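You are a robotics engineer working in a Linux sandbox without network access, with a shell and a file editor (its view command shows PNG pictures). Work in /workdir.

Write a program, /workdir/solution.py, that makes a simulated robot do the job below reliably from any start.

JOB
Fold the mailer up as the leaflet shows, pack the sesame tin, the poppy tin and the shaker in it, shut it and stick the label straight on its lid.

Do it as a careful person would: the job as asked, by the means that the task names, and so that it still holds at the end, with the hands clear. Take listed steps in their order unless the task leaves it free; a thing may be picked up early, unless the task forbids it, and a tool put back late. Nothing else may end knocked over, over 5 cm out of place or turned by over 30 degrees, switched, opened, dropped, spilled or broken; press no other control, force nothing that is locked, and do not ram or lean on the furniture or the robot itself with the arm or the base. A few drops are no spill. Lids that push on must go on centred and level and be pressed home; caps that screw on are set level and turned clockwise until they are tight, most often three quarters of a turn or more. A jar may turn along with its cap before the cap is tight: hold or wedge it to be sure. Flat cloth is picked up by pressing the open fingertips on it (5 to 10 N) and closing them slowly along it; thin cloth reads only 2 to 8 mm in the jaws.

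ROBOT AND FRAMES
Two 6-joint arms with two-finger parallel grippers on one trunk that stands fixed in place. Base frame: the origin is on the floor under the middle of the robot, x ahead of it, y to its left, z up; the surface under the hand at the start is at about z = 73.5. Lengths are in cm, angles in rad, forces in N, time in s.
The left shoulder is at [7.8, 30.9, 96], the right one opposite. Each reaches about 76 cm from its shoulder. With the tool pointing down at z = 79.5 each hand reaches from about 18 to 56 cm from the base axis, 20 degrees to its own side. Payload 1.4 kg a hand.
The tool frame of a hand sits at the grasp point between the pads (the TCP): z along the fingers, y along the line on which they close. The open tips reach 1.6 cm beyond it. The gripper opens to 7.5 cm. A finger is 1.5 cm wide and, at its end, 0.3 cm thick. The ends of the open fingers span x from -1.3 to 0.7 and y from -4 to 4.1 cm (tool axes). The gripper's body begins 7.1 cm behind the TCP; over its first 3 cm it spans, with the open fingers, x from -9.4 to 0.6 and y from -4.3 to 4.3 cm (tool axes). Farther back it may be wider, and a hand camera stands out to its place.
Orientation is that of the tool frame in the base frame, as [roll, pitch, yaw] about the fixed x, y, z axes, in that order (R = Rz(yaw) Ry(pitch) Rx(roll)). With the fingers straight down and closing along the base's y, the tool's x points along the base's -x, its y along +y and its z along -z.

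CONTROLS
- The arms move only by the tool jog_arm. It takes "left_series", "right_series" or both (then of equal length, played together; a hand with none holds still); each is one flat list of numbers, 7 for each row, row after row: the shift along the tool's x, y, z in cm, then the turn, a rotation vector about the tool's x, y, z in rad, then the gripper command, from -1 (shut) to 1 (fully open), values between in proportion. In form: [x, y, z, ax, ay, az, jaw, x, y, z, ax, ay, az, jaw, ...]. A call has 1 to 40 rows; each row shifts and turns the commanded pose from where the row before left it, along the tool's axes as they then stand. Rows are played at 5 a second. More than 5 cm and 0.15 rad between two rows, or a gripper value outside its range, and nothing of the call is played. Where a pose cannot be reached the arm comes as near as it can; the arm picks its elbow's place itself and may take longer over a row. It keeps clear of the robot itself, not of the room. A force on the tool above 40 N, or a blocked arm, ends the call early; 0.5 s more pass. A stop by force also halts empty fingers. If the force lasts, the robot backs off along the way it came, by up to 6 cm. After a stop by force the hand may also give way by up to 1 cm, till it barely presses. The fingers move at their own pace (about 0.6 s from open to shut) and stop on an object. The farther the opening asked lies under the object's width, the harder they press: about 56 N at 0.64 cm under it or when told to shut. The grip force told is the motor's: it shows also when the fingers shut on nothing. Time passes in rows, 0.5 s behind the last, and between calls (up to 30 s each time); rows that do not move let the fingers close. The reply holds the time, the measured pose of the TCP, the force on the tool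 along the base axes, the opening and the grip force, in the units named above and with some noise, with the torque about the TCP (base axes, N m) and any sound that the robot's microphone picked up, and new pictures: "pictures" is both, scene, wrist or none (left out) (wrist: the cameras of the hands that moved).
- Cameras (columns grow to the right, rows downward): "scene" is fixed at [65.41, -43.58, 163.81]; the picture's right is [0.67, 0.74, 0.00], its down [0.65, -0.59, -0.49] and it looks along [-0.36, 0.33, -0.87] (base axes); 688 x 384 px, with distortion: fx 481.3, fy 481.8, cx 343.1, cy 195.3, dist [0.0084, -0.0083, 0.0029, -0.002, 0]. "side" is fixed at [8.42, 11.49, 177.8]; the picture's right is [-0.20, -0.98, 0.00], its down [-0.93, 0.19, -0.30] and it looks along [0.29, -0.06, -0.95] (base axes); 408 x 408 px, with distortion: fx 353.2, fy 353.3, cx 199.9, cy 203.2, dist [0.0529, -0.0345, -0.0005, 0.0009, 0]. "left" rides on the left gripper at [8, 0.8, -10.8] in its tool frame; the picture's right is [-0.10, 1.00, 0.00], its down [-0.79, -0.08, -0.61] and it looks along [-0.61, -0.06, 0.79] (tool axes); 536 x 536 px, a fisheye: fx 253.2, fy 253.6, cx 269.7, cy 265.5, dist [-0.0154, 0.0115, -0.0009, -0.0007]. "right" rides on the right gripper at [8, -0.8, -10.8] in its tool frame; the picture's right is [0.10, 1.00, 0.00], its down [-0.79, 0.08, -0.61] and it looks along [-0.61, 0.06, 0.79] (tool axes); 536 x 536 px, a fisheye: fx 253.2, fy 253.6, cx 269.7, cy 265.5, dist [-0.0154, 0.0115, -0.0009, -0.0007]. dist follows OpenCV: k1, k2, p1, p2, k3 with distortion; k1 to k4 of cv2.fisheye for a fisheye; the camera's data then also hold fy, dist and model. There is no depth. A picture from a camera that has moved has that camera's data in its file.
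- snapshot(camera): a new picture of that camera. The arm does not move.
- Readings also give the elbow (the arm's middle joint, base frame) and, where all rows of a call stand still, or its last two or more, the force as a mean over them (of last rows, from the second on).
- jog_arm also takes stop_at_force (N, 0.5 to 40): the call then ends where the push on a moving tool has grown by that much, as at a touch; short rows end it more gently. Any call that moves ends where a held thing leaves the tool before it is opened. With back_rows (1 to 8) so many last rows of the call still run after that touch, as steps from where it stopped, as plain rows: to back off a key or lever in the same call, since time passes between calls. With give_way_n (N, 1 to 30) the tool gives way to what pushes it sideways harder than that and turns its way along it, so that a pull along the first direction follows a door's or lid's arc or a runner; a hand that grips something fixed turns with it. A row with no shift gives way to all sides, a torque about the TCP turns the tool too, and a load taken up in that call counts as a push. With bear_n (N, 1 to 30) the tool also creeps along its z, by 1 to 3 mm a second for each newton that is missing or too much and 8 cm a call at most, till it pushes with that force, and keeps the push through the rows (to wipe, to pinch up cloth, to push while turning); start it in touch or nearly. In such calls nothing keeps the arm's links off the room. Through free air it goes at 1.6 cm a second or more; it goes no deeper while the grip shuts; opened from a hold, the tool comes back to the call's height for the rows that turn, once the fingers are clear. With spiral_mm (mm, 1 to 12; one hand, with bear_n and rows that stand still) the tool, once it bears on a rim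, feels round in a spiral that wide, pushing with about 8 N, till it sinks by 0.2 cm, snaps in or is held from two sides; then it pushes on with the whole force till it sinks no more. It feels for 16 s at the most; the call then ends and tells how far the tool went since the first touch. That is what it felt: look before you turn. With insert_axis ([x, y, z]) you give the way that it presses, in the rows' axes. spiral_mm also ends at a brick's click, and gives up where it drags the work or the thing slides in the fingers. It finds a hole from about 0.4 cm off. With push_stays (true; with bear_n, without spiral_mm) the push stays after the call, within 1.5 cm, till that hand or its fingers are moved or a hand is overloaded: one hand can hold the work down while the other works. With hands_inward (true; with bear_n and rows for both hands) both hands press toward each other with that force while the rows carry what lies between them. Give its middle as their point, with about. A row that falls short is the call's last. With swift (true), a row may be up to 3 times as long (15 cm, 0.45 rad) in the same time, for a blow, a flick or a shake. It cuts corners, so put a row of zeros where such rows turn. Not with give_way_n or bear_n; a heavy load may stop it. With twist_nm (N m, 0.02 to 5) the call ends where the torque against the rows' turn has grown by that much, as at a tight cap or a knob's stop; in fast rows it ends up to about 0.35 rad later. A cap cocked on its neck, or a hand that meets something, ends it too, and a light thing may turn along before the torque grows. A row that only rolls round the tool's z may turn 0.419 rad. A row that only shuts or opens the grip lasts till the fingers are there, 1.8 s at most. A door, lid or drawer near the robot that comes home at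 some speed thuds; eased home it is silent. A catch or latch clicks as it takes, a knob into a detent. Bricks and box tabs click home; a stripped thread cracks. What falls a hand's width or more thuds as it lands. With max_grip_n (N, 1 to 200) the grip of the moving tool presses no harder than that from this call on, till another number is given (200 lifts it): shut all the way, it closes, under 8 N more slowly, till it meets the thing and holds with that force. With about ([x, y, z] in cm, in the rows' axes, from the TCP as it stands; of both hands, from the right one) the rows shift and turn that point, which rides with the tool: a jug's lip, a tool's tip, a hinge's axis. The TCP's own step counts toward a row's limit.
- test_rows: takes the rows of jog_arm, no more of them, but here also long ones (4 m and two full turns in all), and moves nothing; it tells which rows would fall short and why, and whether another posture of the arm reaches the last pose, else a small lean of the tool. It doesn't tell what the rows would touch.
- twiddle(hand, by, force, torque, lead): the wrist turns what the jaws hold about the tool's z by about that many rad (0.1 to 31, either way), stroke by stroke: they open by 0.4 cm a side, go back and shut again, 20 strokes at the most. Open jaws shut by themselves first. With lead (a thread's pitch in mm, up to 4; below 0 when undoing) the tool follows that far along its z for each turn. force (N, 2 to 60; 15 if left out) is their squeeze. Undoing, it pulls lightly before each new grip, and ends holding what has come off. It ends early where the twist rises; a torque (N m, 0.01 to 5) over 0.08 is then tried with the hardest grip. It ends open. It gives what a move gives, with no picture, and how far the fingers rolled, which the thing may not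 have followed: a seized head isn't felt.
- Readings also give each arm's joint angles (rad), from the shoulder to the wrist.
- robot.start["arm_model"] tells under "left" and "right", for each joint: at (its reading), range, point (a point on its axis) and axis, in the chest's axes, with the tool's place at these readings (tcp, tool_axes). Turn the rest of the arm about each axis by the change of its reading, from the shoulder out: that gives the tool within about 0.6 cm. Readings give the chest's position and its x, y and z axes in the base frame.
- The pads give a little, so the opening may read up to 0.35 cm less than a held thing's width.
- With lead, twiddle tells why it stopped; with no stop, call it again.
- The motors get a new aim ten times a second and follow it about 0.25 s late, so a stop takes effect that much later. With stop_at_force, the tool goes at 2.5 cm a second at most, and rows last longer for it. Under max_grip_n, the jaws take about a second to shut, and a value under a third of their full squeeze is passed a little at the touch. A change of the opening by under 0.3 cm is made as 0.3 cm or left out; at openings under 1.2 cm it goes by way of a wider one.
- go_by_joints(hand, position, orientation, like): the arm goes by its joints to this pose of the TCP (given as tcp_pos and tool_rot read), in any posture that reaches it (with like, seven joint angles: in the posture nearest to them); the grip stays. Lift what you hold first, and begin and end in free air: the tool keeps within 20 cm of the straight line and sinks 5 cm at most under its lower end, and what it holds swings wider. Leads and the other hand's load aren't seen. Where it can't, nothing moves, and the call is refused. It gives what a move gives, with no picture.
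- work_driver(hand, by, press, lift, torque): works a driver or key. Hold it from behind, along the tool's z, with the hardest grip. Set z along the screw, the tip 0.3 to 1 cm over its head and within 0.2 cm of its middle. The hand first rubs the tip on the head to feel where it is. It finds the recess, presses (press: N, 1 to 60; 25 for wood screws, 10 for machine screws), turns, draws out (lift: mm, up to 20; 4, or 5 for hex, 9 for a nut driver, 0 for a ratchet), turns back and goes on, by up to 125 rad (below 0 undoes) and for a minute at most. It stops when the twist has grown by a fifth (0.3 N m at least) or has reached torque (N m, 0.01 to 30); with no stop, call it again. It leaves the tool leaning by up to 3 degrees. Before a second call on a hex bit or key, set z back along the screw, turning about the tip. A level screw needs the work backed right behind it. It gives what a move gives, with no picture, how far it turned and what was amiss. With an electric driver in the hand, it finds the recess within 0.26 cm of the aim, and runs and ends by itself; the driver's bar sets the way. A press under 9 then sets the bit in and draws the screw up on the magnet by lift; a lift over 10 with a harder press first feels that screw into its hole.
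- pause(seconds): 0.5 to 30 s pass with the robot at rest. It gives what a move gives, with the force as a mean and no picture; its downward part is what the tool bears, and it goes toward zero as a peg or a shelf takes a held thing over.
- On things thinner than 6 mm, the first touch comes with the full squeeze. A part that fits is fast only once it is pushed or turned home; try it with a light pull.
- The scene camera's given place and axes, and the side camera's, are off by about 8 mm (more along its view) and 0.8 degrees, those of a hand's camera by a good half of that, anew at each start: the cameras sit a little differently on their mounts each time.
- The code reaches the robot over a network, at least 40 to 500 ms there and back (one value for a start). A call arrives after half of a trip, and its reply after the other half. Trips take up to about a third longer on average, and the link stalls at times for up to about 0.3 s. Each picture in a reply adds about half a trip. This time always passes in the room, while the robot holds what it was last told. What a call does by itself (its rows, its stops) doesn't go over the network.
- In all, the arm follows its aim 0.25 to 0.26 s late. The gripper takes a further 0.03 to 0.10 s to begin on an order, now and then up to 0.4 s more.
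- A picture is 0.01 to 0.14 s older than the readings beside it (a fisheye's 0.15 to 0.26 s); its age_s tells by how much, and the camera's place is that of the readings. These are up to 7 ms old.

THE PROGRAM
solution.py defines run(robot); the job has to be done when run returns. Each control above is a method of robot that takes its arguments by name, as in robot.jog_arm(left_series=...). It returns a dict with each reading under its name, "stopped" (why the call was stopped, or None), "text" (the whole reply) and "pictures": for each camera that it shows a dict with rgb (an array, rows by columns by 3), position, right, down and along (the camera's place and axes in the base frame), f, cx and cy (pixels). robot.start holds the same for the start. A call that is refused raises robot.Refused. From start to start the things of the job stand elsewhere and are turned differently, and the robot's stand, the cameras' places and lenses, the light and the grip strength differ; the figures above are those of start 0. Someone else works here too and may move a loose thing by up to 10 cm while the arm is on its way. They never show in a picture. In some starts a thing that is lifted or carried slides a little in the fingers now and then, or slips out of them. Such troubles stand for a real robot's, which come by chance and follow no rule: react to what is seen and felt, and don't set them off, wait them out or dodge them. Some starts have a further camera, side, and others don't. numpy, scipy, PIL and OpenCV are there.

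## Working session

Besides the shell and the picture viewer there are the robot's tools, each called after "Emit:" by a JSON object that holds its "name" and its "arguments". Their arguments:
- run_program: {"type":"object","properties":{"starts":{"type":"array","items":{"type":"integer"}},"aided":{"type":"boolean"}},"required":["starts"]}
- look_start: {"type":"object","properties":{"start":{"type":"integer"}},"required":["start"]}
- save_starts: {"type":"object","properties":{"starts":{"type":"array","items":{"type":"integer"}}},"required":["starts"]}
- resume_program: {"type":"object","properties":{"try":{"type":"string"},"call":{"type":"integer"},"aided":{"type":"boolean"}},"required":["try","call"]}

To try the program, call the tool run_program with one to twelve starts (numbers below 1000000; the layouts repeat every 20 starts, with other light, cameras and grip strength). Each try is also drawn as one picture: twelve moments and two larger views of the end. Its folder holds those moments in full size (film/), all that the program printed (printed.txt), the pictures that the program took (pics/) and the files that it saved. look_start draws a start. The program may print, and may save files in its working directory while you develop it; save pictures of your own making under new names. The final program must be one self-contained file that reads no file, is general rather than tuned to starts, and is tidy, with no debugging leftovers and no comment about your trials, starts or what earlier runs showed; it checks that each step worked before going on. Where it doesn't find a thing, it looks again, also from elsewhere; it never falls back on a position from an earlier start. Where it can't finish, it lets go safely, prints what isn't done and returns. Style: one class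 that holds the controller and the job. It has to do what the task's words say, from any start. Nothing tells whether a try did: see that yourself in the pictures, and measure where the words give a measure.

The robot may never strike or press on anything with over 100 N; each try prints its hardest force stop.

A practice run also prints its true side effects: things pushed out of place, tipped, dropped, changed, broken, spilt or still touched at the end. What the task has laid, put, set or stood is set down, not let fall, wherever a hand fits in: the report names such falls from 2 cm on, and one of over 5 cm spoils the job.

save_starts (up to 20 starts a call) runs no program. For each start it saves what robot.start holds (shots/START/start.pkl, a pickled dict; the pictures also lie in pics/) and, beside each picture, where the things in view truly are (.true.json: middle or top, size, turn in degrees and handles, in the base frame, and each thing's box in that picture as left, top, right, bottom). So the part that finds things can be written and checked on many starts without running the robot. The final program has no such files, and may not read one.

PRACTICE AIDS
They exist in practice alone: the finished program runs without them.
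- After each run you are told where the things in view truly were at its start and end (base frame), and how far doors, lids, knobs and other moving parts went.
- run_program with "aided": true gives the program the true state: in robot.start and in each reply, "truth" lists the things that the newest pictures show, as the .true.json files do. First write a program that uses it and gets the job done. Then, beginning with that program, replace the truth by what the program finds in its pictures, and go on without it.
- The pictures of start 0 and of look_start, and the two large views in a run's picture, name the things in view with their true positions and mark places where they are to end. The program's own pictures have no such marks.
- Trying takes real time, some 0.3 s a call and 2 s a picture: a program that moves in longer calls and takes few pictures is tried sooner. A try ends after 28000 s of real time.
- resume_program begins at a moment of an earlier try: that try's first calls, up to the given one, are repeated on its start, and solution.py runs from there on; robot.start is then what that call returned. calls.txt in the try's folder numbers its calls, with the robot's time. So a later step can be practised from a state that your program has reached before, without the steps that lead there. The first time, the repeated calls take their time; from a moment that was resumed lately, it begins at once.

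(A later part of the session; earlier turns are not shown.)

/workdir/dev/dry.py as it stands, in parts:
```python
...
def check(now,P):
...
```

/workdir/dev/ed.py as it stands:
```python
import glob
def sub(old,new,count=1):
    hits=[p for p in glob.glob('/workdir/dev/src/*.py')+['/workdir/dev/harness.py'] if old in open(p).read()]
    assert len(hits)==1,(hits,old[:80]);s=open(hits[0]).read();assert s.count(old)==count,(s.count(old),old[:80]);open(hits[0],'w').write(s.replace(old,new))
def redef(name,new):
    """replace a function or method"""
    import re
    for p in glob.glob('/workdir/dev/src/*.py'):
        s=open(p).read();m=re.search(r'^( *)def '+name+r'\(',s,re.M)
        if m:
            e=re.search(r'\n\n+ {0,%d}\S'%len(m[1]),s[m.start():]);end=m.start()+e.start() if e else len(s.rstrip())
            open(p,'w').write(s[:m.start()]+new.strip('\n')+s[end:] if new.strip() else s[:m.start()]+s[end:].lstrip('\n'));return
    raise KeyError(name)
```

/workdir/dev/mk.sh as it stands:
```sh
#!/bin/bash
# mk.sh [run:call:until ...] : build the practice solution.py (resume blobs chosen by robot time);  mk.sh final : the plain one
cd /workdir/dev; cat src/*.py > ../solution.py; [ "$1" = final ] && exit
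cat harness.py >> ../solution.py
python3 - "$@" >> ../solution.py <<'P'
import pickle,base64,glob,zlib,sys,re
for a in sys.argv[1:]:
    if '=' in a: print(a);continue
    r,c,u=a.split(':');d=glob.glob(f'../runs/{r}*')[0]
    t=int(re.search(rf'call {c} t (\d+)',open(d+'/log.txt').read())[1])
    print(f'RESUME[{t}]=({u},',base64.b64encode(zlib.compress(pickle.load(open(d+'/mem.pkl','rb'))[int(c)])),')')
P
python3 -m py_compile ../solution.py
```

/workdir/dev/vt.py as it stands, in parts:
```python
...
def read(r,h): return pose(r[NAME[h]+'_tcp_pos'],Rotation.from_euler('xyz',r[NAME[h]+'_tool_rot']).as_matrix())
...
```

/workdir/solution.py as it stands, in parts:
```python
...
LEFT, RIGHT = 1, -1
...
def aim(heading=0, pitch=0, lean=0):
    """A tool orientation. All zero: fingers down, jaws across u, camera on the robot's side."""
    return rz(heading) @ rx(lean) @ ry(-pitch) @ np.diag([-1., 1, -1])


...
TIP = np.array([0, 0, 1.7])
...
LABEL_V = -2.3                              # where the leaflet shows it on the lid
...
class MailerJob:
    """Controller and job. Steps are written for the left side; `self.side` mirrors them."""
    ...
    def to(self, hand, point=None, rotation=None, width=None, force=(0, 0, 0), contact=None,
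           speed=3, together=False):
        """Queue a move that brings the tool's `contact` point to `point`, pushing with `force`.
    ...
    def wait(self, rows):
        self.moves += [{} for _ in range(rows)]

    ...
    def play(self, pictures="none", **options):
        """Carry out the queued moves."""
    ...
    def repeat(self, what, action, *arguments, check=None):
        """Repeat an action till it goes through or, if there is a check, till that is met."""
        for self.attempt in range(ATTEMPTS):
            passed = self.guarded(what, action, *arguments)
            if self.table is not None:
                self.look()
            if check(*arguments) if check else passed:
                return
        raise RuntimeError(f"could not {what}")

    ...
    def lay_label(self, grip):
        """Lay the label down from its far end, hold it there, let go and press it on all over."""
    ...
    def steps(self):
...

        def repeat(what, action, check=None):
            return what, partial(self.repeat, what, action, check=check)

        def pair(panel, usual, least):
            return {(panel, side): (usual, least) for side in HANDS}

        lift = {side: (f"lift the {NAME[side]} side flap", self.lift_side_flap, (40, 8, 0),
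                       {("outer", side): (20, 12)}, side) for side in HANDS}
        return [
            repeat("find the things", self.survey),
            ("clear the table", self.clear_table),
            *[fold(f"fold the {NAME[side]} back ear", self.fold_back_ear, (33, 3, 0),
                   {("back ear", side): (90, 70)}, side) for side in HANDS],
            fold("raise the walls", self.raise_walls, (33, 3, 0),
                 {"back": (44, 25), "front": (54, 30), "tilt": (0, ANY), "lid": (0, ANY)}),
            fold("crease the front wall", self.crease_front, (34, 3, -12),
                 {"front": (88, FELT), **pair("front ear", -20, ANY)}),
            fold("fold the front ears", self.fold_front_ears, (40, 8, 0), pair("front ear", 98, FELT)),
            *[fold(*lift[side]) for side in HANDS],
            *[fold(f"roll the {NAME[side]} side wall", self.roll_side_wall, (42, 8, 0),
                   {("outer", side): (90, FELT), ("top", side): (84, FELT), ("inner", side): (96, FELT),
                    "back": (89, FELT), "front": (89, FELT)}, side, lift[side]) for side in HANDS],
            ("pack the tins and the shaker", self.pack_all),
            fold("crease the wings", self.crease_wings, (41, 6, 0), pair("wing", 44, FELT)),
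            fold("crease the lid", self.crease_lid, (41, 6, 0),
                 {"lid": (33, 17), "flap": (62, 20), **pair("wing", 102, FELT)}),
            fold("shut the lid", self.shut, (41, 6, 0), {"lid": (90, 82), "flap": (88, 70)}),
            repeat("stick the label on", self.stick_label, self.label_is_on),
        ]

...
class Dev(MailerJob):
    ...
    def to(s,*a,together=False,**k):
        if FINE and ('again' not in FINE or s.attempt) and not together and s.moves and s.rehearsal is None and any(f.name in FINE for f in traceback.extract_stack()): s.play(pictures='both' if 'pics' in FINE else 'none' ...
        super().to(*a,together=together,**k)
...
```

```bash
cd /workdir/dev; for r in 082 084 088 095; do echo -n "$r: "; for d in ../runs/${r}_*; do echo -n "${d##*start}:"; grep -a "sweep_wing" $d/log.txt | python3 -c "
import sys,re
o=[]
for i,l in enumerate(sys.stdin):
    m=re.findall(r' ([lr]) \[[^]]*\] e \[([^]]*)\] w (\S+)',l)
    if m and m[-1][0]=='r': o.append(m[-1][1].split()[1]+'/'+m[-1][2])
print(','.join(o),end='  ')"; done; echo; done; W=200 ./sh.py 095:213 c160-163; grep -ah "FAIL" ../runs/08[248]_*/log.txt ../runs/09[25]_*/log.txt | cut -c1-90 | sed 's/row [0-9]*//' | sort | uniq -c | sort -rn
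```

```text
082: 156:-1.2/0.4  157:-2./0.3  158:-1.7/0.4  159:-0.9/0.5  160:-1.9/0.4  162:-2.2/0.3  163:-1.5/0.4  164:-1.4/0.5  165:-1.1/0.4  166:-1.3/0.5  170:-1.1/0.6  171:-1.6/0.4  
084: 172:-1.3/0.4,-0.8/0.6  173:-1.3/0.5  174:-1.7/0.5  175:-1.7/0.4,-0.8/0.5,-0.9/0.5  181:-1.3/0.4  184:-1.4/0.5  187:-0.9/0.5  188:-1./0.5  189:-1.3/0.5  190:-1.2/0.4  191:-1.3/0.4  211:-1.2/0.5  
088: 121:-1.3/0.5  123:-1.3/0.5  22:-1.3/0.4  27:-0.4/0.5  
095: 212:-1./0.5  213:-1.7/0.4  214:-1.6/0.4  215:-2.8/0.0,-1.3/0.4  216:-1./0.5  217:-2.1/0.3,-0.8/0.5  218:-1.1/0.5,-0.8/0.6  219:-1.2/0.5  220:-2.1/0.3  223:-1.3/0.5  230:-1.2/0.4  231:-1.3/0.5  
#### 095_start213
160 act le[.4 -.1 .6]w0.0 label=(45.8,3.5,80.7,28,7)
161 act !! right hand SHORT: row 9 (row 9: the arm would meet the other arm; short by .3 cm and .0 rad) re[7.6 13.3 -3.9]w1.5 label=(45.6,3.4,80.6,28,13)
162 regain_command !! stopped in row 2 (left hand): the force on the tool changed by as much as was asked; the commanded pose now li [-1.0, .6, -.7] le[.1 -.6 1.1]w0.0 label=(45.6,3.4,80.6,28,12)
FAIL stick the label on a pose was out of reach
163 let_go le[-.3 .7 -.1]w2.0 label=(45.4,3.3,79.4,28,2)
      4   FAIL set the shaker aside the shaker has moved
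      3   FAIL fold the right back ear stopped in  (left hand): the force on the tool passed
      3   FAIL crease the lid stopped in  (right hand): the arm was blocked; the commanded po
      2   FAIL set the sesame tin aside the sesame tin has moved
      2   FAIL raise the walls the back ear slipped
      2   FAIL crease the lid a wing didn't fold
      2   FAIL crease the front wall the front wall was missed
      1   FAIL stick the label on a pose was out of reach
      1   FAIL set the sesame tin aside stopped in  (left hand): the force on the tool passe
      1   FAIL set the poppy tin aside the poppy tin has moved
      1   FAIL raise the walls the mailer doesn't lie as it should
      1   FAIL raise the walls a pose was out of reach
      1   FAIL pack the shaker the shaker has moved
      1   FAIL pack the shaker stopped in  (left hand): the force on the tool passed its limi
      1   FAIL pack the sesame tin the sesame tin has moved
      1   FAIL pack the poppy tin the poppy tin has moved
      1   FAIL lift the left side flap the mailer has moved
      1   FAIL crease the lid stopped in  (right hand): the arm was blocked; the commanded p
      1   FAIL crease the front wall the front wall wasn't pressed down
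      1   FAIL crease the front wall stopped in  (left hand): the force on the tool passed i
```

```bash
cd /workdir/dev; sed -n '/def take_label/,/def steps/p' src/e_job.py; V=1 W=210 ./sh.py 095:213 c160-161; W=150 ./sh.py 095:212 15 | tail -9
```

```text
    def take_label(self, grip):
        """Scoop up the end of the label that overhangs the feeder, pinch it and peel it off."""
        before, lower = self.label, -np.sign(grip[2, 1])
        self.frame = on_table(*before) @ pose(FEEDER[1, 2] * Z)
        self.to(RIGHT, [-7, 0, 6], grip, 4, contact=finger(4, lower))
        self.search(RIGHT, [-7, 0, 6], self.find_feeder, "the label isn't on its feeder")
        self.require(np.linalg.norm((self.label - before) * [1, 1, .15]) < 3, "the feeder has moved")
        self.frame = on_table(*self.label) @ pose(FEEDER[1, 2] * Z)
        self.to(RIGHT, [-6.3, 0, -1.9])
        self.to(RIGHT, [-3.4, 0, -1.9], speed=.6)
        self.to(RIGHT, [-3.2, 0, .5], speed=.4)
        for width in (3.3, 2.6, 1.9, 1.3):
            self.to(RIGHT, [-2.9, 0, .6], width=width, contact=finger(width, lower))
        self.wait(2)
        self.to(RIGHT, [-2.9, 0, .8], width=0, contact=TIP)
        self.wait(6)
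        self.to(RIGHT, [-2.6, 0, 3], speed=.5)
        self.to(RIGHT, [-.5, 0, 6], speed=.5)
        self.to(RIGHT, [-.5, 0, 9], speed=.7)
        self.photograph()
        if self.rehearsal is None:
            self.require(not self.find_feeder([self.views[RIGHT]]), "the label stayed on its feeder")

    def lay_label(self, grip):
        """Lay the label down from its far end, hold it there, let go and press it on all over."""
        reach = 7.5

        def hold_at(slope, up=0, width=0, **options):
            self.to(RIGHT, [5, LABEL_V, 5.9 + up] - reach * ry(slope) @ X, grip, width,
                    contact=finger(width, -np.sign(grip[2, 1])), **options)

        def dab(u, v):
            self.to(LEFT, [u, LABEL_V + v, 7.3], aim(-100, 45), 0, contact=TIP)
            self.to(LEFT, [u, LABEL_V + v, 6], speed=.7)
            self.to(LEFT, force=-7 * Z)
            self.wait(2)

        def lift(u, v):
            self.to(LEFT)
            self.to(LEFT, [u, LABEL_V + v, 7.3])

        def approach():
            self.set_place(self.place())
            hold_at(51, 3)
            self.to(LEFT, [9, 7, 18], aim(-115, 45), 0, contact=TIP, together=True)
            self.confirm(follow=True)

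        try:
            approach()
        except RuntimeError:        # to let go would lose the label, so a moved box is followed
            approach()
        if self.rehearsal is None:
            hanging = pose(apply(self.true_pose(RIGHT), TIP), self.frame[:3, :3] @ ry(51))
            reach = label_reach(self.views[LEFT], hanging)
            self.require(reach > 5.4, "the label isn't in the hand")
        self.to(LEFT, [4, 12, 11], aim(-100, 45))
        hold_at(51, .6, speed=.6)
        hold_at(51, -.2, speed=.2)
        self.wait(2)
        for slope in (40, 30, 20, 12):
            hold_at(slope, speed=.4)
        dab(3.6, 0)
        lift(3.6, 0)
        dab(1.8, .7)
        hold_at(12, width=1.5)
        self.wait(4)
        self.to(RIGHT, [-7, LABEL_V, 7.2], speed=.4)
        self.to(RIGHT, [-10, -14, 13], aim(0, 20))
        lift(1.8, .7)
        for u in (0, -1.9, -3.7, 1.9, 3.7):
            for v in (-1.8, 1.8):
                dab(u, v)
                lift(u, v)
        self.to(LEFT, [2, 8, 13])

    def label_is_on(self):
        """Whether the label is seen lying flat on the lid."""
        found = [find_label(self.views[hand], around(self.place(), 14), WALL) for hand in HANDS]
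        found = [label for label in found if label]
        if found:
            skew = (min(found)[3] - self.shape["yaw"] + 90) % 180 - 90
            self.require(abs(skew) < 10, f"the label has stuck {abs(skew):.0f} degrees askew")
        return bool(found)

    def stick_label(self):
        """Choose the grip that has most room both at the feeder and over the lid, and use it."""
        options = []
        for heading in (90, -90):
            for pitch in (0, -10, -20):
                lay = ry(-45) @ aim(heading, pitch)
                cost = self.best_place(self.rehearse(self.lay_label, lay), (44, 6, 30))[0]
                for take in (lay, ry(15) @ lay, ry(20) @ lay):
                    options.append((cost + self.crowding(self.rehearse(self.take_label, take)), take, lay))
        _, take, lay = min(options, key=lambda option: option[0])
        self.make_room((44, 6, 30), self.lay_label, lay)
        self.take_label(take)
        self.lay_label(lay)

    # ------------------------------------------------------------ the job

    def steps(self):
#### 095_start213
160 act l[4 -2.4 6.6]e[.4 -.1 .6]w0.0 r[-2.4 -2.4 7.6]e[-.1 -.1 .1]w0.0 label=(45.8,3.5,80.7,28,7)
161 act !! right hand SHORT: row 9 (row 9: the arm would meet the other arm; short by .3 cm and .0 rad) l[1.8 -1.6 6.4]e[0 0 .4]w0.0 r[-2.4 -.7 9.1]e[7.6 13.3 -3.9]w1.5 label=(45.6,3.4,80.6,28,13)
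REACH [2.3 .3 -.4] (-31.0, 50) [7.1 0 -7.1]
156 confirm label=(46.7,4.8,85.8,27,50) | S348 .97 [.2 0 -.2]
157 act le[.2 -.6 .5]w0.0 label=(45.7,3.6,80.6,27,2)
158 act le[0 -.8 .6]w0.0 rw1.5 label=(45.2,3.3,79.4,27,2)
159 act rw1.5 M=(44.2,5.5,26,0) label=(45.1,3.4,79.4,26,2) poppyt=(45.2,6.5,75,0) sesame=(48.3,.5,75,0)
160 act le[.4 -.6 .5]w0.0 rw1.5 shaker=(42,11.3,75.5,0)
161 act rw1.5 M=(44,5.5,26,0)
162 act | S410 .98 [.1 .3 .2] | SEE label [.1 45.2 3.9 23.6] None (45.0, 3.4, 79.4, 26.0, 2)
== END 162 801 1733
```

```bash
cd /workdir/dev; cat > p.py <<'P'
from ed import *
sub('''        """Repeat an action till it goes through or, if there is a check, till that is met."""
''','''        """Repeat an action till it goes through or, if there is a check, till that is met.

        Tell whether its last attempt went through.
        """
''')
sub('''            if check(*arguments) if check else passed:
                return
''','''            if check(*arguments) if check else passed:
                return passed
''')
sub('''        def dab(u, v):
            self.to(LEFT, [u, LABEL_V + v, 7.3], aim(-100, 45), 0, contact=TIP)
            self.to(LEFT, [u, LABEL_V + v, 6], speed=.7)
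            self.to(LEFT, force=-7 * Z)
            self.wait(2)

        def lift(u, v):
            self.to(LEFT)
            self.to(LEFT, [u, LABEL_V + v, 7.3])

''','')
sub('''        dab(3.6, 0)
        lift(3.6, 0)
        dab(1.8, .7)
''','''        self.dab(3.6, 0)
        self.end_dab(3.6, 0)
        self.dab(2.3, .7)
''')
sub('''        lift(1.8, .7)
        for u in (0, -1.9, -3.7, 1.9, 3.7):
            for v in (-1.8, 1.8):
                dab(u, v)
                lift(u, v)
        self.to(LEFT, [2, 8, 13])
''','''        self.end_dab(2.3, .7)
        self.press_label()

    def dab(self, u, v):
        self.to(LEFT, [u, LABEL_V + v, 7.3], aim(-100, 45), 0, contact=TIP)
        self.to(LEFT, [u, LABEL_V + v, 6], speed=.7)
        self.to(LEFT, force=-7 * Z)
        self.wait(2)

    def end_dab(self, u, v):
        self.to(LEFT)
        self.to(LEFT, [u, LABEL_V + v, 7.3])

    def press_label(self):
        self.to(LEFT, [1, LABEL_V, 9], aim(-100, 45), 0, contact=TIP)
        for u in (0, -1.9, -3.7, 1.9, 3.7):
            for v in (-1.8, 1.8):
                self.dab(u, v)
                self.end_dab(u, v)
        self.to(LEFT, [2, 8, 13])
''')
sub('''        self.lay_label(lay)

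    # ---''','''        self.lay_label(lay)

    def label_mailer(self):
        """A label that is on although its laying was cut short still has to be pressed down."""
        if not self.repeat("stick the label on", self.stick_label, check=self.label_is_on):
            self.repeat("press the label down", self.press_label)

    # ---''')
sub('''            repeat("stick the label on", self.stick_label, self.label_is_on),
''','''            ("stick the label on", self.label_mailer),
''')
sub('''        def repeat(what, action, check=None):
            return what, partial(self.repeat, what, action, check=check)

''','')
sub('''            repeat("find the things", self.survey),
''','''            ("find the things", partial(self.repeat, "find the things", self.survey)),
''')
P
python p.py; cat > x3.py <<'P'

def press_label(s):
    if s.rehearsal is None and not hasattr(s,'_cut'):
        s._cut=1;s.play();raise RuntimeError('forced interruption (test)')
    MailerJob.press_label(s)
Dev.press_label=press_label
P
./mk.sh 095_start213:153:99; cat x3.py >> ../solution.py; python -m py_compile ../solution.py
```

```text
(no output)
```

Emit:
{"name": "resume_program", "arguments": {"try": "095_start213", "call": 153, "aided": true}}

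```text
start 213: the program ran to its end; ended at 821 s after 14 calls; force stops 0; side effects: none; picture: runs/096_start213/film.png
truly, at the start (base frame, cm): mailer middle [30.4, 0.2, 73.6], turned -112.0 degrees; sesame tin middle [33.9, 27.6, 74.7], turned -176.0 degrees; mailer inside top [30.8, 0.1, 73.8], turned -112.0 degrees; poppy tin middle [48.3, 28.4, 74.7], turned 33.0 degrees; shaker middle [49.1, 38.8, 75.2], turned -1.0 degrees; label middle [31.3, -30.9, 81.0], turned -106.0 degrees; mailer left inner wall middle [38.1, 18.9, 73.6], turned to 0.0 degrees (shut 90.0, open 0.0); mailer left wall top middle [36.9, 16.0, 73.6], turned to 0.0 degrees (shut 90.0, open 0.0); mailer left front ear middle [27.6, 15.4, 73.6], turned to -0.0 degrees (shut 90.0, open 0.0); mailer left outer wall middle [35.6, 13.0, 73.6], turned to 0.0 degrees (shut 90.0, open 0.0); mailer front wall middle [22.5, 3.5, 73.6], turned to 0.0 degrees (shut 90.0, open 0.0); mailer right outer wall middle [25.2, -12.5, 73.6], turned to 0.0 degrees (shut 90.0, open 0.0); mailer right front ear middle [17.7, -8.6, 73.6], turned to -0.0 degrees (shut 90.0, open 0.0); mailer back wall middle [38.3, -3.0, 73.6], turned to -0.0 degrees (shut 90.0, open 0.0); mailer right wall top middle [24.0, -15.5, 73.6], turned to 0.0 degrees (shut 90.0, open 0.0); mailer left back ear middle [43.1, 9.0, 73.6], turned to 0.0 degrees (shut 90.0, open 0.0)
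truly, at the end (base frame, cm): mailer middle [44.5, 4.9, 73.6], turned -63.0 degrees; sesame tin middle [48.4, -0.1, 75.0], turned 147.0 degrees; mailer inside top [44.9, 5.1, 73.8], turned -63.0 degrees; label middle [45.3, 3.1, 79.4], turned -62.0 degrees; mailer left wall top middle [39.7, 14.3, 79.5], turned to 89.9 degrees (shut 90.0, open 0.0); mailer left back ear middle [42.5, 15.7, 76.4], turned to 89.5 degrees (shut 90.0, open 0.0); mailer left outer wall middle [39.5, 14.6, 76.6], turned to 89.5 degrees (shut 90.0, open 0.0); mailer left inner wall middle [39.9, 14.0, 76.6], turned to 89.4 degrees (shut 90.0, open 0.0); mailer left lid wing middle [40.3, 13.2, 77.1], turned to 103.1 degrees (shut 90.0, open 0.0); mailer right front ear middle [46.5, -5.9, 76.4], turned to 89.6 degrees (shut 90.0, open 0.0); mailer right wall top middle [49.3, -4.4, 79.5], turned to 83.8 degrees (shut 90.0, open 0.0); mailer left front ear middle [36.9, 12.8, 76.4], turned to 89.5 degrees (shut 90.0, open 0.0); mailer right outer wall middle [49.5, -4.7, 76.6], turned to 89.6 degrees (shut 90.0, open 0.0); mailer right inner wall middle [49.1, -4.1, 76.7], turned to 95.4 degrees (shut 90.0, open 0.0); label feeder middle [35.0, -32.0, 77.2], turned -106.0 degrees; mailer front wall middle [39.4, 2.3, 76.5], turned to 89.4 degrees (shut 90.0, open 0.0)
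truly, parts that move: mailer left inner wall turns from 90 (shut) to 0 (open) degrees: 0 at the start, 0 to 106.6 on the way, 89.4 at the end; mailer left wall top turns from 90 (shut) to 0 (open) degrees: 0 at the start, 0 to 92.8 on the way, 89.9 at the end; mailer left front ear turns from 90 (shut) to 0 (open) degrees: -0 at the start, -39.7 to 172.1 on the way, 89.5 at the end; mailer left outer wall turns from 90 (shut) to 0 (open) degrees: 0 at the start, 0 to 90.4 on the way, 89.5 at the end; mailer front wall turns from 90 (shut) to 0 (open) degrees: 0 at the start, 0 to 152.1 on the way, 89.4 at the end; mailer right outer wall turns from 90 (shut) to 0 (open) degrees: 0 at the start, 0 to 90.4 on the way, 89.6 at the end; mailer right front ear turns from 90 (shut) to 0 (open) degrees: -0 at the start, -39.7 to 172.1 on the way, 89.6 at the end; mailer back wall turns from 90 (shut) to 0 (open) degrees: -0 at the start, -0 to 92.4 on the way, 91 at the end
While trying to stick the label on: forced interruption (test)
```

```bash
cd /workdir/dev; W=150 ./sh.py 096; ./mk.sh final; python /tmp/chk.py 2>&1 | tail -3; awk 'length>110' ../solution.py | wc -l
```

```text
#### 096_start213
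== 15 stick the label on call 153 t 722 0 | P[44 6 30] | P[44 6 30] | P[44 6 30] | P[44 6 30] | P[44 6 30] | P[44 6 30] | P[44 6 30]
154 act M=(44.3,5.2,27,0) sesame=(48.1,.3,75,0)
155 act TF=88 | S553 .97 [.1 .1 .3] | P[44.4 5.3 27.3]
156 search | SEE label [31.4 -31 -16.5] (31.3, -30.9, 81.0, -16.0, 0)
157 take_label label=(32.3,-30.8,84.4,-16,49)
158 take_label label=(32.7,-30.9,88.2,-15,50)
REACH [2.6 .6 -.3] (-15.0, 50) [6.6 -3.4 -6.6]
159 confirm label=(47.1,4.5,86.2,28,51) | S433 .94 [0 -.1 -.1]
160 press_label le[.4 -.3 .7]w0.0 label=(45.5,3.6,80.7,28,6)
161 press_label le[-.4 -.1 -.5]w0.0 rw1.5 label=(45.1,3.3,79.4,28,2)
FAIL stick the label on forced interruption (test)
162 let_go
163 act | S468 .96 [.1 -.1 0] | SEE label [.1 45.3 3.2 24.4] [.2 45.7 3.6 28.8] (45.1, 3.3, 79.4, 28.0, 2)
164 act
165 act le[.1 -.2 .5]w0.0 M=(44.4,5,27,0) sesame=(48.4,0,75,0)
166 act label=(45.3,3.1,79.4,28,2)
167 act | S477 .96 [.1 .1 .2]
== END 167 821 185
2 32 3 [0.19, 0.79, 0.87, 0.5, 0.6, 0.5, 0.48, 0.73, 0.44]
2 34.5 -3 [0.09, 0.89, 1.04, 0.55, 0.55, 0.42, 0.4, 0.82, 0.41]
2 34.5 3 [0.13, 0.77, 0.96, 0.46, 0.56, 0.48, 0.45, 0.71, 0.43]
0
```

```bash
cd /workdir; cp -r dev/src dev/src_097; cp solution.py dev/solution_097_final.py; python - <<'P'
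import ast,re,collections
s=open('solution.py').read();t=ast.parse(s)
w=collections.Counter(re.findall(r'\w+',s))
names=[n.name for n in ast.walk(t) if isinstance(n,(ast.FunctionDef,ast.ClassDef))]+[n.id for n in ast.walk(t) if isinstance(n,ast.Name) and isinstance(n.ctx,ast.Store)]+[a.asname or a.name for n in ast.walk(t) if isinstance(n,(ast.Import,ast.ImportFrom)) for a in n.names]
print('unused',sorted({n for n in names if w[n]<2}));print(len(s.splitlines()),[k for k in('truth','pickle','Dev','RESUME','open(') if k in s])
P
```

```text
unused ['__init__']
2160 []
```

Emit:
{"name": "run_program", "arguments": {"starts": [1012,1013,1014,1015,1016,1017,1018,1019,1040,1041,1043,1050], "aided": false}}

```text
start 1012: the program ran to its end; ended at 886 s after 172 calls; force stops 0; side effects: none; picture: runs/097_start1012/film.png
truly, at the start (base frame, cm): mailer middle [32.6, -5.9, 73.6], turned -124.0 degrees; sesame tin middle [39.4, 32.4, 74.7], turned -75.0 degrees; mailer inside top [33.0, -6.1, 73.8], turned -124.0 degrees; poppy tin middle [51.9, 33.0, 74.7], turned 64.0 degrees; shaker middle [50.1, 16.4, 75.2], turned 139.0 degrees; label middle [50.9, -33.4, 81.0], turned -121.0 degrees; mailer back wall middle [39.8, -10.6, 73.6], turned to -0.0 degrees (shut 90.0, open 0.0); mailer front wall middle [25.5, -1.2, 73.6], turned to 0.0 degrees (shut 90.0, open 0.0); mailer right outer wall middle [25.0, -17.3, 73.6], turned to 0.0 degrees (shut 90.0, open 0.0); mailer right back ear middle [32.5, -21.3, 73.6], turned to 0.0 degrees (shut 90.0, open 0.0); mailer left outer wall middle [40.3, 5.6, 73.6], turned to 0.0 degrees (shut 90.0, open 0.0); mailer right front ear middle [18.5, -12.0, 73.6], turned to -0.0 degrees (shut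 90.0, open 0.0); mailer right wall top middle [23.2, -20.0, 73.6], turned to 0.0 degrees (shut 90.0, open 0.0); mailer left back ear middle [46.8, 0.3, 73.6], turned to 0.0 degrees (shut 90.0, open 0.0); mailer left front ear middle [32.8, 9.6, 73.6], turned to -0.0 degrees (shut 90.0, open 0.0); mailer lid middle [46.8, -15.2, 73.6], turned to -0.0 degrees (shut 90.0, open 0.0)
truly, at the end (base frame, cm): mailer middle [44.4, 5.3, 73.6], turned -63.0 degrees; mailer inside top [44.8, 5.5, 73.8], turned -63.0 degrees; poppy tin middle [45.7, 5.7, 75.0], turned -4.0 degrees; shaker middle [42.2, 11.2, 75.5], turned 71.0 degrees; label middle [45.4, 3.6, 79.4], turned -63.0 degrees; mailer left wall top middle [39.7, 14.7, 79.4], turned to 90.5 degrees (shut 90.0, open 0.0); mailer left back ear middle [42.5, 16.1, 76.4], turned to 89.5 degrees (shut 90.0, open 0.0); mailer left outer wall middle [39.6, 15.0, 76.6], turned to 89.5 degrees (shut 90.0, open 0.0); mailer right front ear middle [46.3, -5.5, 76.4], turned to 89.7 degrees (shut 90.0, open 0.0); mailer left inner wall middle [39.9, 14.4, 76.6], turned to 88.8 degrees (shut 90.0, open 0.0); mailer right wall top middle [49.1, -4.1, 79.5], turned to 84.3 degrees (shut 90.0, open 0.0); mailer left lid wing middle [40.3, 13.6, 77.1], turned to 102.2 degrees (shut 90.0, open 0.0); mailer left front ear middle [36.9, 13.3, 76.4], turned to 89.6 degrees (shut 90.0, open 0.0); mailer right outer wall middle [49.3, -4.4, 76.6], turned to 89.6 degrees (shut 90.0, open 0.0); mailer right inner wall middle [49.0, -3.7, 76.7], turned to 95.0 degrees (shut 90.0, open 0.0); mailer right lid wing middle [48.6, -3.0, 77.1], turned to 100.0 degrees (shut 90.0, open 0.0)
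truly, parts that move: mailer back wall turns from 90 (shut) to 0 (open) degrees: -0 at the start, -0 to 91.3 on the way, 91 at the end; mailer front wall turns from 90 (shut) to 0 (open) degrees: 0 at the start, 0 to 152.7 on the way, 89.4 at the end; mailer right outer wall turns from 90 (shut) to 0 (open) degrees: 0 at the start, 0 to 89.9 on the way, 89.6 at the end; mailer right back ear turns from 90 (shut) to 0 (open) degrees: 0 at the start, 0 to 91.4 on the way, 89.5 at the end; mailer left outer wall turns from 90 (shut) to 0 (open) degrees: 0 at the start, -1.2 to 90.3 on the way, 89.5 at the end; mailer right front ear turns from 90 (shut) to 0 (open) degrees: -0 at the start, -42.6 to 172.1 on the way, 89.7 at the end; mailer right wall top turns from 90 (shut) to 0 (open) degrees: 0 at the start, 0 to 84.5 on the way, 84.3 at the end; mailer left back ear turns from 90 (shut) to 0 (open) degrees: 0 at the start, 0 to 94.1 on the way, 89.5 at the end
While trying to crease the lid: stopped in row 4 (right hand): the arm was blocked; the commanded pose is now the measured one

start 1013: the program ran to its end; ended at 832 s after 168 calls; force stops 0; side effects: none; picture: runs/097_start1013/film.png
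truly, at the start (base frame, cm): mailer middle [30.4, 0.3, 73.6], turned -112.0 degrees; sesame tin middle [33.9, 27.6, 74.7], turned -176.0 degrees; mailer inside top [30.8, 0.1, 73.8], turned -112.0 degrees; poppy tin middle [48.3, 28.4, 74.7], turned 33.0 degrees; shaker middle [49.1, 38.8, 75.2], turned -1.0 degrees; label middle [31.3, -30.9, 81.0], turned -106.0 degrees; mailer front wall middle [22.5, 3.5, 73.6], turned to 0.0 degrees (shut 90.0, open 0.0); mailer right outer wall middle [25.2, -12.5, 73.6], turned to 0.0 degrees (shut 90.0, open 0.0); mailer right front ear middle [17.7, -8.6, 73.6], turned to -0.0 degrees (shut 90.0, open 0.0); mailer back wall middle [38.3, -3.0, 73.6], turned to -0.0 degrees (shut 90.0, open 0.0); mailer right wall top middle [24.0, -15.5, 73.6], turned to 0.0 degrees (shut 90.0, open 0.0); mailer right back ear middle [33.3, -15.0, 73.6], turned to 0.0 degrees (shut 90.0, open 0.0); mailer right inner wall middle [22.8, -18.4, 73.6], turned to 0.0 degrees (shut 90.0, open 0.0); mailer left outer wall middle [35.6, 13.0, 73.6], turned to 0.0 degrees (shut 90.0, open 0.0); mailer left front ear middle [27.6, 15.5, 73.6], turned to -0.0 degrees (shut 90.0, open 0.0); mailer left inner wall middle [38.1, 18.9, 73.6], turned to 0.0 degrees (shut 90.0, open 0.0)
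truly, at the end (base frame, cm): mailer middle [44.5, 5.4, 73.6], turned -61.0 degrees; sesame tin middle [48.1, 1.0, 75.0], turned 121.0 degrees; mailer inside top [44.8, 5.6, 73.8], turned -61.0 degrees; poppy tin middle [45.0, 6.6, 75.0], turned -27.0 degrees; shaker middle [41.7, 11.1, 75.5], turned -73.0 degrees; label middle [46.0, 3.3, 79.4], turned -61.0 degrees; mailer left wall top middle [39.4, 14.6, 79.5], turned to 85.1 degrees (shut 90.0, open 0.0); mailer left back ear middle [42.2, 16.1, 76.4], turned to 89.5 degrees (shut 90.0, open 0.0); mailer left outer wall middle [39.3, 14.9, 76.6], turned to 89.5 degrees (shut 90.0, open 0.0); mailer right wall top middle [49.5, -3.8, 79.5], turned to 85.4 degrees (shut 90.0, open 0.0); mailer left inner wall middle [39.6, 14.3, 76.7], turned to 94.1 degrees (shut 90.0, open 0.0); mailer left lid wing middle [40.0, 13.6, 77.1], turned to 99.8 degrees (shut 90.0, open 0.0); mailer left front ear middle [36.6, 13.1, 76.4], turned to 89.6 degrees (shut 90.0, open 0.0); mailer right outer wall middle [49.6, -4.1, 76.6], turned to 89.5 degrees (shut 90.0, open 0.0); mailer right lid wing middle [49.0, -2.8, 77.1], turned to 100.3 degrees (shut 90.0, open 0.0); mailer right inner wall middle [49.3, -3.5, 76.7], turned to 93.8 degrees (shut 90.0, open 0.0)
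truly, parts that move: mailer front wall turns from 90 (shut) to 0 (open) degrees: 0 at the start, 0 to 153.4 on the way, 89.3 at the end; mailer right outer wall turns from 90 (shut) to 0 (open) degrees: 0 at the start, 0 to 90.4 on the way, 89.5 at the end; mailer right front ear turns from 90 (shut) to 0 (open) degrees: -0 at the start, -44 to 172.1 on the way, 89.7 at the end; mailer back wall turns from 90 (shut) to 0 (open) degrees: -0 at the start, -0 to 92.4 on the way, 91.1 at the end; mailer right wall top turns from 90 (shut) to 0 (open) degrees: 0 at the start, 0 to 85.7 on the way, 85.4 at the end; mailer right back ear turns from 90 (shut) to 0 (open) degrees: 0 at the start, 0 to 91.2 on the way, 89.5 at the end; mailer right inner wall turns from 90 (shut) to 0 (open) degrees: 0 at the start, 0 to 109.7 on the way, 93.8 at the end; mailer left outer wall turns from 90 (shut) to 0 (open) degrees: 0 at the start, -0.5 to 90.4 on the way, 89.5 at the end
While trying to set the sesame tin aside: the sesame tin has moved

start 1014: the program ran to its end; ended at 876 s after 158 calls; force stops 0; side effects: none; picture: runs/097_start1014/film.png
truly, at the start (base frame, cm): mailer middle [24.1, 1.3, 73.6], turned -102.0 degrees; sesame tin middle [39.5, 25.3, 74.7], turned -103.0 degrees; mailer inside top [24.5, 1.2, 73.8], turned -102.0 degrees; poppy tin middle [42.7, 34.9, 74.7], turned 168.0 degrees; shaker middle [55.3, 33.0, 75.2], turned -76.0 degrees; label middle [36.8, -28.6, 81.0], turned -123.0 degrees; mailer back wall middle [32.5, -0.5, 73.6], turned to -0.0 degrees (shut 90.0, open 0.0); mailer right back ear middle [29.7, -13.2, 73.6], turned to 0.0 degrees (shut 90.0, open 0.0); mailer right outer wall middle [21.3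, -12.2, 73.6], turned to 0.0 degrees (shut 90.0, open 0.0); mailer front wall middle [15.7, 3.0, 73.6], turned to -0.0 degrees (shut 90.0, open 0.0); mailer lid middle [40.7, -2.2, 73.6], turned to -0.0 degrees (shut 90.0, open 0.0); mailer right wall top middle [20.6, -15.4, 73.6], turned to 0.0 degrees (shut 90.0, open 0.0); mailer left back ear middle [35.0, 12.3, 73.6], turned to 0.0 degrees (shut 90.0, open 0.0); mailer right lid wing middle [38.4, -13.8, 73.6], turned to 0.0 degrees (shut 90.0, open 0.0); mailer right front ear middle [13.2, -9.7, 73.6], turned to -0.0 degrees (shut 90.0, open 0.0); mailer left outer wall middle [26.9, 14.7, 73.6], turned to 0.0 degrees (shut 90.0, open 0.0)
truly, at the end (base frame, cm): mailer middle [44.8, 5.2, 73.6], turned -64.0 degrees; sesame tin middle [48.6, 0.9, 75.0], turned -159.0 degrees; poppy tin middle [45.8, 6.2, 75.0], turned 95.0 degrees; shaker middle [42.5, 11.1, 75.5], turned -144.0 degrees; label middle [46.3, 3.1, 79.4], turned -63.0 degrees; mailer left wall top middle [40.2, 14.6, 79.5], turned to 90.4 degrees (shut 90.0, open 0.0); mailer left back ear middle [43.0, 16.0, 76.4], turned to 89.5 degrees (shut 90.0, open 0.0); mailer left outer wall middle [40.1, 14.9, 76.6], turned to 89.5 degrees (shut 90.0, open 0.0); mailer right front ear middle [46.6, -5.6, 76.4], turned to 89.6 degrees (shut 90.0, open 0.0); mailer right wall top middle [49.5, -4.2, 79.4], turned to 91.3 degrees (shut 90.0, open 0.0); mailer left inner wall middle [40.4, 14.3, 76.6], turned to 88.9 degrees (shut 90.0, open 0.0); mailer left lid wing middle [40.8, 13.5, 77.1], turned to 101.8 degrees (shut 90.0, open 0.0); mailer left front ear middle [37.4, 13.2, 76.4], turned to 89.9 degrees (shut 90.0, open 0.0); mailer right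 outer wall middle [49.6, -4.5, 76.6], turned to 89.5 degrees (shut 90.0, open 0.0); mailer right lid wing middle [49.0, -3.1, 77.1], turned to 100.6 degrees (shut 90.0, open 0.0); mailer right inner wall middle [49.3, -3.9, 76.6], turned to 88.0 degrees (shut 90.0, open 0.0)
truly, parts that move: mailer back wall turns from 90 (shut) to 0 (open) degrees: -0 at the start, -0 to 92.4 on the way, 91 at the end; mailer right back ear turns from 90 (shut) to 0 (open) degrees: 0 at the start, 0 to 91.7 on the way, 89.5 at the end; mailer right outer wall turns from 90 (shut) to 0 (open) degrees: 0 at the start, 0 to 90 on the way, 89.5 at the end; mailer front wall turns from 90 (shut) to 0 (open) degrees: -0 at the start, -0 to 153.5 on the way, 89.4 at the end; mailer lid turns from 90 (shut) to 0 (open) degrees: -0 at the start, -1.1 to 91.4 on the way, 91.4 at the end; mailer right wall top turns from 90 (shut) to 0 (open) degrees: 0 at the start, 0 to 92.5 on the way, 91.3 at the end; mailer left back ear turns from 90 (shut) to 0 (open) degrees: 0 at the start, 0 to 92 on the way, 89.5 at the end; mailer right lid wing turns from 90 (shut) to 0 (open) degrees: 0 at the start, 0 to 172 on the way, 100.6 at the end

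start 1015: the program ran to its end; ended at 920 s after 178 calls; force stops 1, the hardest at 40 N; side effects: none; picture: runs/097_start1015/film.png
truly, at the start (base frame, cm): mailer middle [35.4, 6.1, 73.6], turned -102.0 degrees; sesame tin middle [48.6, 30.6, 74.7], turned 19.0 degrees; mailer inside top [35.8, 6.0, 73.8], turned -102.0 degrees; poppy tin middle [61.1, 30.6, 74.7], turned 165.0 degrees; shaker middle [65.7, 39.2, 75.2], turned -172.0 degrees; label middle [59.0, -26.0, 81.0], turned -83.0 degrees; mailer right front ear middle [24.4, -4.7, 73.6], turned to -0.0 degrees (shut 90.0, open 0.0); mailer right outer wall middle [32.4, -7.3, 73.6], turned to 0.0 degrees (shut 90.0, open 0.0); mailer left front ear middle [30.0, 20.6, 73.6], turned to -0.0 degrees (shut 90.0, open 0.0); mailer front wall middle [27.0, 8.0, 73.6], turned to 0.0 degrees (shut 90.0, open 0.0); mailer right wall top middle [31.7, -10.5, 73.6], turned to 0.0 degrees (shut 90.0, open 0.0); mailer left inner wall middle [39.7, 25.8, 73.6], turned to 0.0 degrees (shut 90.0, open 0.0); mailer left wall top middle [39.0, 22.7, 73.6], turned to 0.0 degrees (shut 90.0, open 0.0); mailer left outer wall middle [38.3, 19.6, 73.6], turned to 0.0 degrees (shut 90.0, open 0.0); mailer right inner wall middle [31.0, -13.6, 73.6], turned to 0.0 degrees (shut 90.0, open 0.0); mailer right back ear middle [40.8, -8.4, 73.6], turned to 0.0 degrees (shut 90.0, open 0.0)
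truly, at the end (base frame, cm): mailer middle [44.3, 5.4, 73.6], turned -64.0 degrees; sesame tin middle [48.1, 1.1, 75.0], turned -43.0 degrees; mailer inside top [44.6, 5.6, 73.8], turned -64.0 degrees; poppy tin middle [45.3, 6.9, 75.0], turned 103.0 degrees; shaker middle [42.1, 11.6, 75.5], turned 116.0 degrees; label middle [44.8, 3.6, 79.4], turned -64.0 degrees; mailer left wall top middle [39.6, 14.8, 79.5], turned to 90.3 degrees (shut 90.0, open 0.0); mailer left back ear middle [42.4, 16.2, 76.4], turned to 89.5 degrees (shut 90.0, open 0.0); mailer right front ear middle [46.0, -5.5, 76.4], turned to 89.5 degrees (shut 90.0, open 0.0); mailer right wall top middle [48.9, -4.1, 79.5], turned to 84.1 degrees (shut 90.0, open 0.0); mailer left outer wall middle [39.5, 15.1, 76.6], turned to 89.5 degrees (shut 90.0, open 0.0); mailer left inner wall middle [39.8, 14.5, 76.6], turned to 89.0 degrees (shut 90.0, open 0.0); mailer left lid wing middle [40.2, 13.8, 77.1], turned to 99.4 degrees (shut 90.0, open 0.0); mailer left front ear middle [36.8, 13.4, 76.4], turned to 89.6 degrees (shut 90.0, open 0.0); mailer right outer wall middle [49.0, -4.4, 76.6], turned to 89.5 degrees (shut 90.0, open 0.0); mailer right inner wall middle [48.7, -3.7, 76.7], turned to 95.2 degrees (shut 90.0, open 0.0)
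truly, parts that move: mailer right front ear turns from 90 (shut) to 0 (open) degrees: -0 at the start, -31.8 to 172.1 on the way, 89.5 at the end; mailer right outer wall turns from 90 (shut) to 0 (open) degrees: 0 at the start, 0 to 90.4 on the way, 89.5 at the end; mailer left front ear turns from 90 (shut) to 0 (open) degrees: -0 at the start, -31.8 to 172 on the way, 89.6 at the end; mailer front wall turns from 90 (shut) to 0 (open) degrees: 0 at the start, 0 to 149.8 on the way, 89.4 at the end; mailer right wall top turns from 90 (shut) to 0 (open) degrees: 0 at the start, 0 to 84.1 on the way, 84.1 at the end; mailer left inner wall turns from 90 (shut) to 0 (open) degrees: 0 at the start, 0 to 109.5 on the way, 89 at the end; mailer left wall top turns from 90 (shut) to 0 (open) degrees: 0 at the start, 0 to 93.1 on the way, 90.3 at the end; mailer left outer wall turns from 90 (shut) to 0 (open) degrees: 0 at the start, -1.3 to 90.3 on the way, 89.5 at the end
While trying to crease the lid: stopped in row 4 (right hand): the arm was blocked; the commanded pose is now the measured one
While trying to shut the lid: stopped in row 15 (right hand): the force on the tool passed its limit at 40 N (the readings are from after the stop); the commanded pose is now the measured one

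start 1016: the program ran to its end; ended at 848 s after 164 calls; force stops 0; side effects: none; picture: runs/097_start1016/film.png
truly, at the start (base frame, cm): mailer middle [28.3, -1.7, 73.6], turned -89.0 degrees; sesame tin middle [66.3, 25.1, 74.7], turned -146.0 degrees; mailer inside top [28.7, -1.7, 73.8], turned -89.0 degrees; poppy tin middle [54.9, 18.0, 74.7], turned -46.0 degrees; shaker middle [45.6, 27.9, 75.2], turned 151.0 degrees; label middle [48.2, -29.9, 81.0], turned -102.0 degrees; mailer front wall middle [19.8, -1.9, 73.6], turned to -0.0 degrees (shut 90.0, open 0.0); mailer right outer wall middle [28.6, -15.4, 73.6], turned to 0.0 degrees (shut 90.0, open 0.0); mailer back wall middle [36.8, -1.5, 73.6], turned to -0.0 degrees (shut 90.0, open 0.0); mailer right front ear middle [20.2, -14.9, 73.6], turned to -0.0 degrees (shut 90.0, open 0.0); mailer right wall top middle [28.7, -18.7, 73.6], turned to 0.0 degrees (shut 90.0, open 0.0); mailer right back ear middle [37.0, -14.5, 73.6], turned to 0.0 degrees (shut 90.0, open 0.0); mailer right inner wall middle [28.8, -21.9, 73.6], turned to 0.0 degrees (shut 90.0, open 0.0); mailer left outer wall middle [28.0, 12.0, 73.6], turned to 0.0 degrees (shut 90.0, open 0.0); mailer left front ear middle [19.6, 11.1, 73.6], turned to -0.0 degrees (shut 90.0, open 0.0); mailer lid middle [45.2, -1.3, 73.6], turned to -0.0 degrees (shut 90.0, open 0.0)
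truly, at the end (base frame, cm): mailer middle [44.3, 5.3, 73.6], turned -63.0 degrees; sesame tin middle [48.0, 0.3, 75.0], turned 155.0 degrees; mailer inside top [44.6, 5.5, 73.8], turned -63.0 degrees; poppy tin middle [45.1, 5.7, 75.0], turned -95.0 degrees; shaker middle [42.1, 10.6, 75.5], turned 89.0 degrees; label middle [45.0, 3.5, 79.4], turned -62.0 degrees; mailer left wall top middle [39.5, 14.7, 79.5], turned to 90.1 degrees (shut 90.0, open 0.0); mailer left back ear middle [42.3, 16.1, 76.4], turned to 89.5 degrees (shut 90.0, open 0.0); mailer left outer wall middle [39.3, 15.0, 76.6], turned to 89.5 degrees (shut 90.0, open 0.0); mailer left inner wall middle [39.7, 14.4, 76.6], turned to 89.2 degrees (shut 90.0, open 0.0); mailer right front ear middle [46.2, -5.5, 76.4], turned to 89.7 degrees (shut 90.0, open 0.0); mailer right wall top middle [49.0, -4.1, 79.5], turned to 84.8 degrees (shut 90.0, open 0.0); mailer left lid wing middle [40.1, 13.6, 77.1], turned to 103.1 degrees (shut 90.0, open 0.0); mailer left front ear middle [36.7, 13.2, 76.4], turned to 90.0 degrees (shut 90.0, open 0.0); mailer right outer wall middle [49.2, -4.4, 76.6], turned to 89.5 degrees (shut 90.0, open 0.0); mailer right lid wing middle [48.6, -3.0, 77.1], turned to 98.2 degrees (shut 90.0, open 0.0)
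truly, parts that move: mailer front wall turns from 90 (shut) to 0 (open) degrees: -0 at the start, -0 to 152.4 on the way, 89.4 at the end; mailer right outer wall turns from 90 (shut) to 0 (open) degrees: 0 at the start, 0 to 89.9 on the way, 89.5 at the end; mailer back wall turns from 90 (shut) to 0 (open) degrees: -0 at the start, -0 to 91.3 on the way, 91 at the end; mailer right front ear turns from 90 (shut) to 0 (open) degrees: -0 at the start, -40.9 to 172.1 on the way, 89.7 at the end; mailer right wall top turns from 90 (shut) to 0 (open) degrees: 0 at the start, 0 to 85.7 on the way, 84.8 at the end; mailer right back ear turns from 90 (shut) to 0 (open) degrees: 0 at the start, 0 to 91.7 on the way, 89.5 at the end; mailer right inner wall turns from 90 (shut) to 0 (open) degrees: 0 at the start, 0 to 109.3 on the way, 94.4 at the end; mailer left outer wall turns from 90 (shut) to 0 (open) degrees: 0 at the start, -1.3 to 90.2 on the way, 89.5 at the end

start 1017: the program ran to its end; ended at 846 s after 161 calls; force stops 0; side effects: none; picture: runs/097_start1017/film.png
truly, at the start (base frame, cm): mailer middle [35.2, 12.8, 73.6], turned -79.0 degrees; sesame tin middle [66.7, 27.2, 74.7], turned -76.0 degrees; mailer inside top [35.6, 12.8, 73.8], turned -79.0 degrees; poppy tin middle [70.3, 38.1, 74.7], turned 177.0 degrees; shaker middle [47.2, 46.8, 75.2], turned 51.0 degrees; label middle [56.1, -16.1, 81.0], turned -64.0 degrees; mailer right front ear middle [29.5, -1.6, 73.6], turned to -0.0 degrees (shut 90.0, open 0.0); mailer right outer wall middle [37.9, -0.7, 73.6], turned to 0.0 degrees (shut 90.0, open 0.0); mailer right wall top middle [38.6, -3.9, 73.6], turned to 0.0 degrees (shut 90.0, open 0.0); mailer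 right inner wall middle [39.2, -7.0, 73.6], turned to 0.0 degrees (shut 90.0, open 0.0); mailer front wall middle [26.8, 11.1, 73.6], turned to 0.0 degrees (shut 90.0, open 0.0); mailer right back ear middle [46.0, 1.7, 73.6], turned to 0.0 degrees (shut 90.0, open 0.0); mailer left outer wall middle [32.5, 26.2, 73.6], turned to 0.0 degrees (shut 90.0, open 0.0); mailer left wall top middle [31.8, 29.4, 73.6], turned to 0.0 degrees (shut 90.0, open 0.0); mailer left front ear middle [24.4, 23.8, 73.6], turned to -0.0 degrees (shut 90.0, open 0.0); mailer left inner wall middle [31.2, 32.5, 73.6], turned to 0.0 degrees (shut 90.0, open 0.0)
truly, at the end (base frame, cm): mailer middle [44.6, 5.4, 73.6], turned -64.0 degrees; sesame tin middle [48.2, 0.6, 75.0], turned -139.0 degrees; mailer inside top [45.0, 5.6, 73.8], turned -64.0 degrees; poppy tin middle [45.5, 6.2, 75.0], turned 107.0 degrees; label middle [45.6, 3.2, 79.4], turned -65.0 degrees; mailer left wall top middle [40.0, 14.9, 79.5], turned to 85.4 degrees (shut 90.0, open 0.0); mailer left back ear middle [42.8, 16.3, 76.4], turned to 89.5 degrees (shut 90.0, open 0.0); mailer right front ear middle [46.3, -5.4, 76.4], turned to 89.7 degrees (shut 90.0, open 0.0); mailer right wall top middle [49.2, -4.0, 79.4], turned to 91.7 degrees (shut 90.0, open 0.0); mailer left outer wall middle [39.9, 15.2, 76.6], turned to 89.5 degrees (shut 90.0, open 0.0); mailer left inner wall middle [40.2, 14.6, 76.7], turned to 93.8 degrees (shut 90.0, open 0.0); mailer left lid wing middle [40.6, 13.8, 77.1], turned to 103.2 degrees (shut 90.0, open 0.0); mailer left front ear middle [37.2, 13.5, 76.4], turned to 89.7 degrees (shut 90.0, open 0.0); mailer right outer wall middle [49.3, -4.3, 76.6], turned to 89.5 degrees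 (shut 90.0, open 0.0); mailer right lid wing middle [48.7, -2.9, 77.1], turned to 100.4 degrees (shut 90.0, open 0.0); mailer right inner wall middle [49.0, -3.7, 76.6], turned to 87.6 degrees (shut 90.0, open 0.0)
truly, parts that move: mailer right front ear turns from 90 (shut) to 0 (open) degrees: -0 at the start, -47.5 to 172.1 on the way, 89.7 at the end; mailer right outer wall turns from 90 (shut) to 0 (open) degrees: 0 at the start, 0 to 90 on the way, 89.5 at the end; mailer right wall top turns from 90 (shut) to 0 (open) degrees: 0 at the start, 0 to 92.8 on the way, 91.7 at the end; mailer right inner wall turns from 90 (shut) to 0 (open) degrees: 0 at the start, 0 to 107 on the way, 87.6 at the end; mailer front wall turns from 90 (shut) to 0 (open) degrees: 0 at the start, 0 to 154.4 on the way, 89.3 at the end; mailer right back ear turns from 90 (shut) to 0 (open) degrees: 0 at the start, 0 to 91.7 on the way, 89.5 at the end; mailer left outer wall turns from 90 (shut) to 0 (open) degrees: 0 at the start, -1.4 to 90.2 on the way, 89.5 at the end; mailer left wall top turns from 90 (shut) to 0 (open) degrees: 0 at the start, 0 to 86.5 on the way, 85.4 at the end
While trying to raise the walls: the back ear slipped

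start 1018: the program ran to its end; ended at 986 s after 177 calls; force stops 0; side effects: none; picture: runs/097_start1018/film.png
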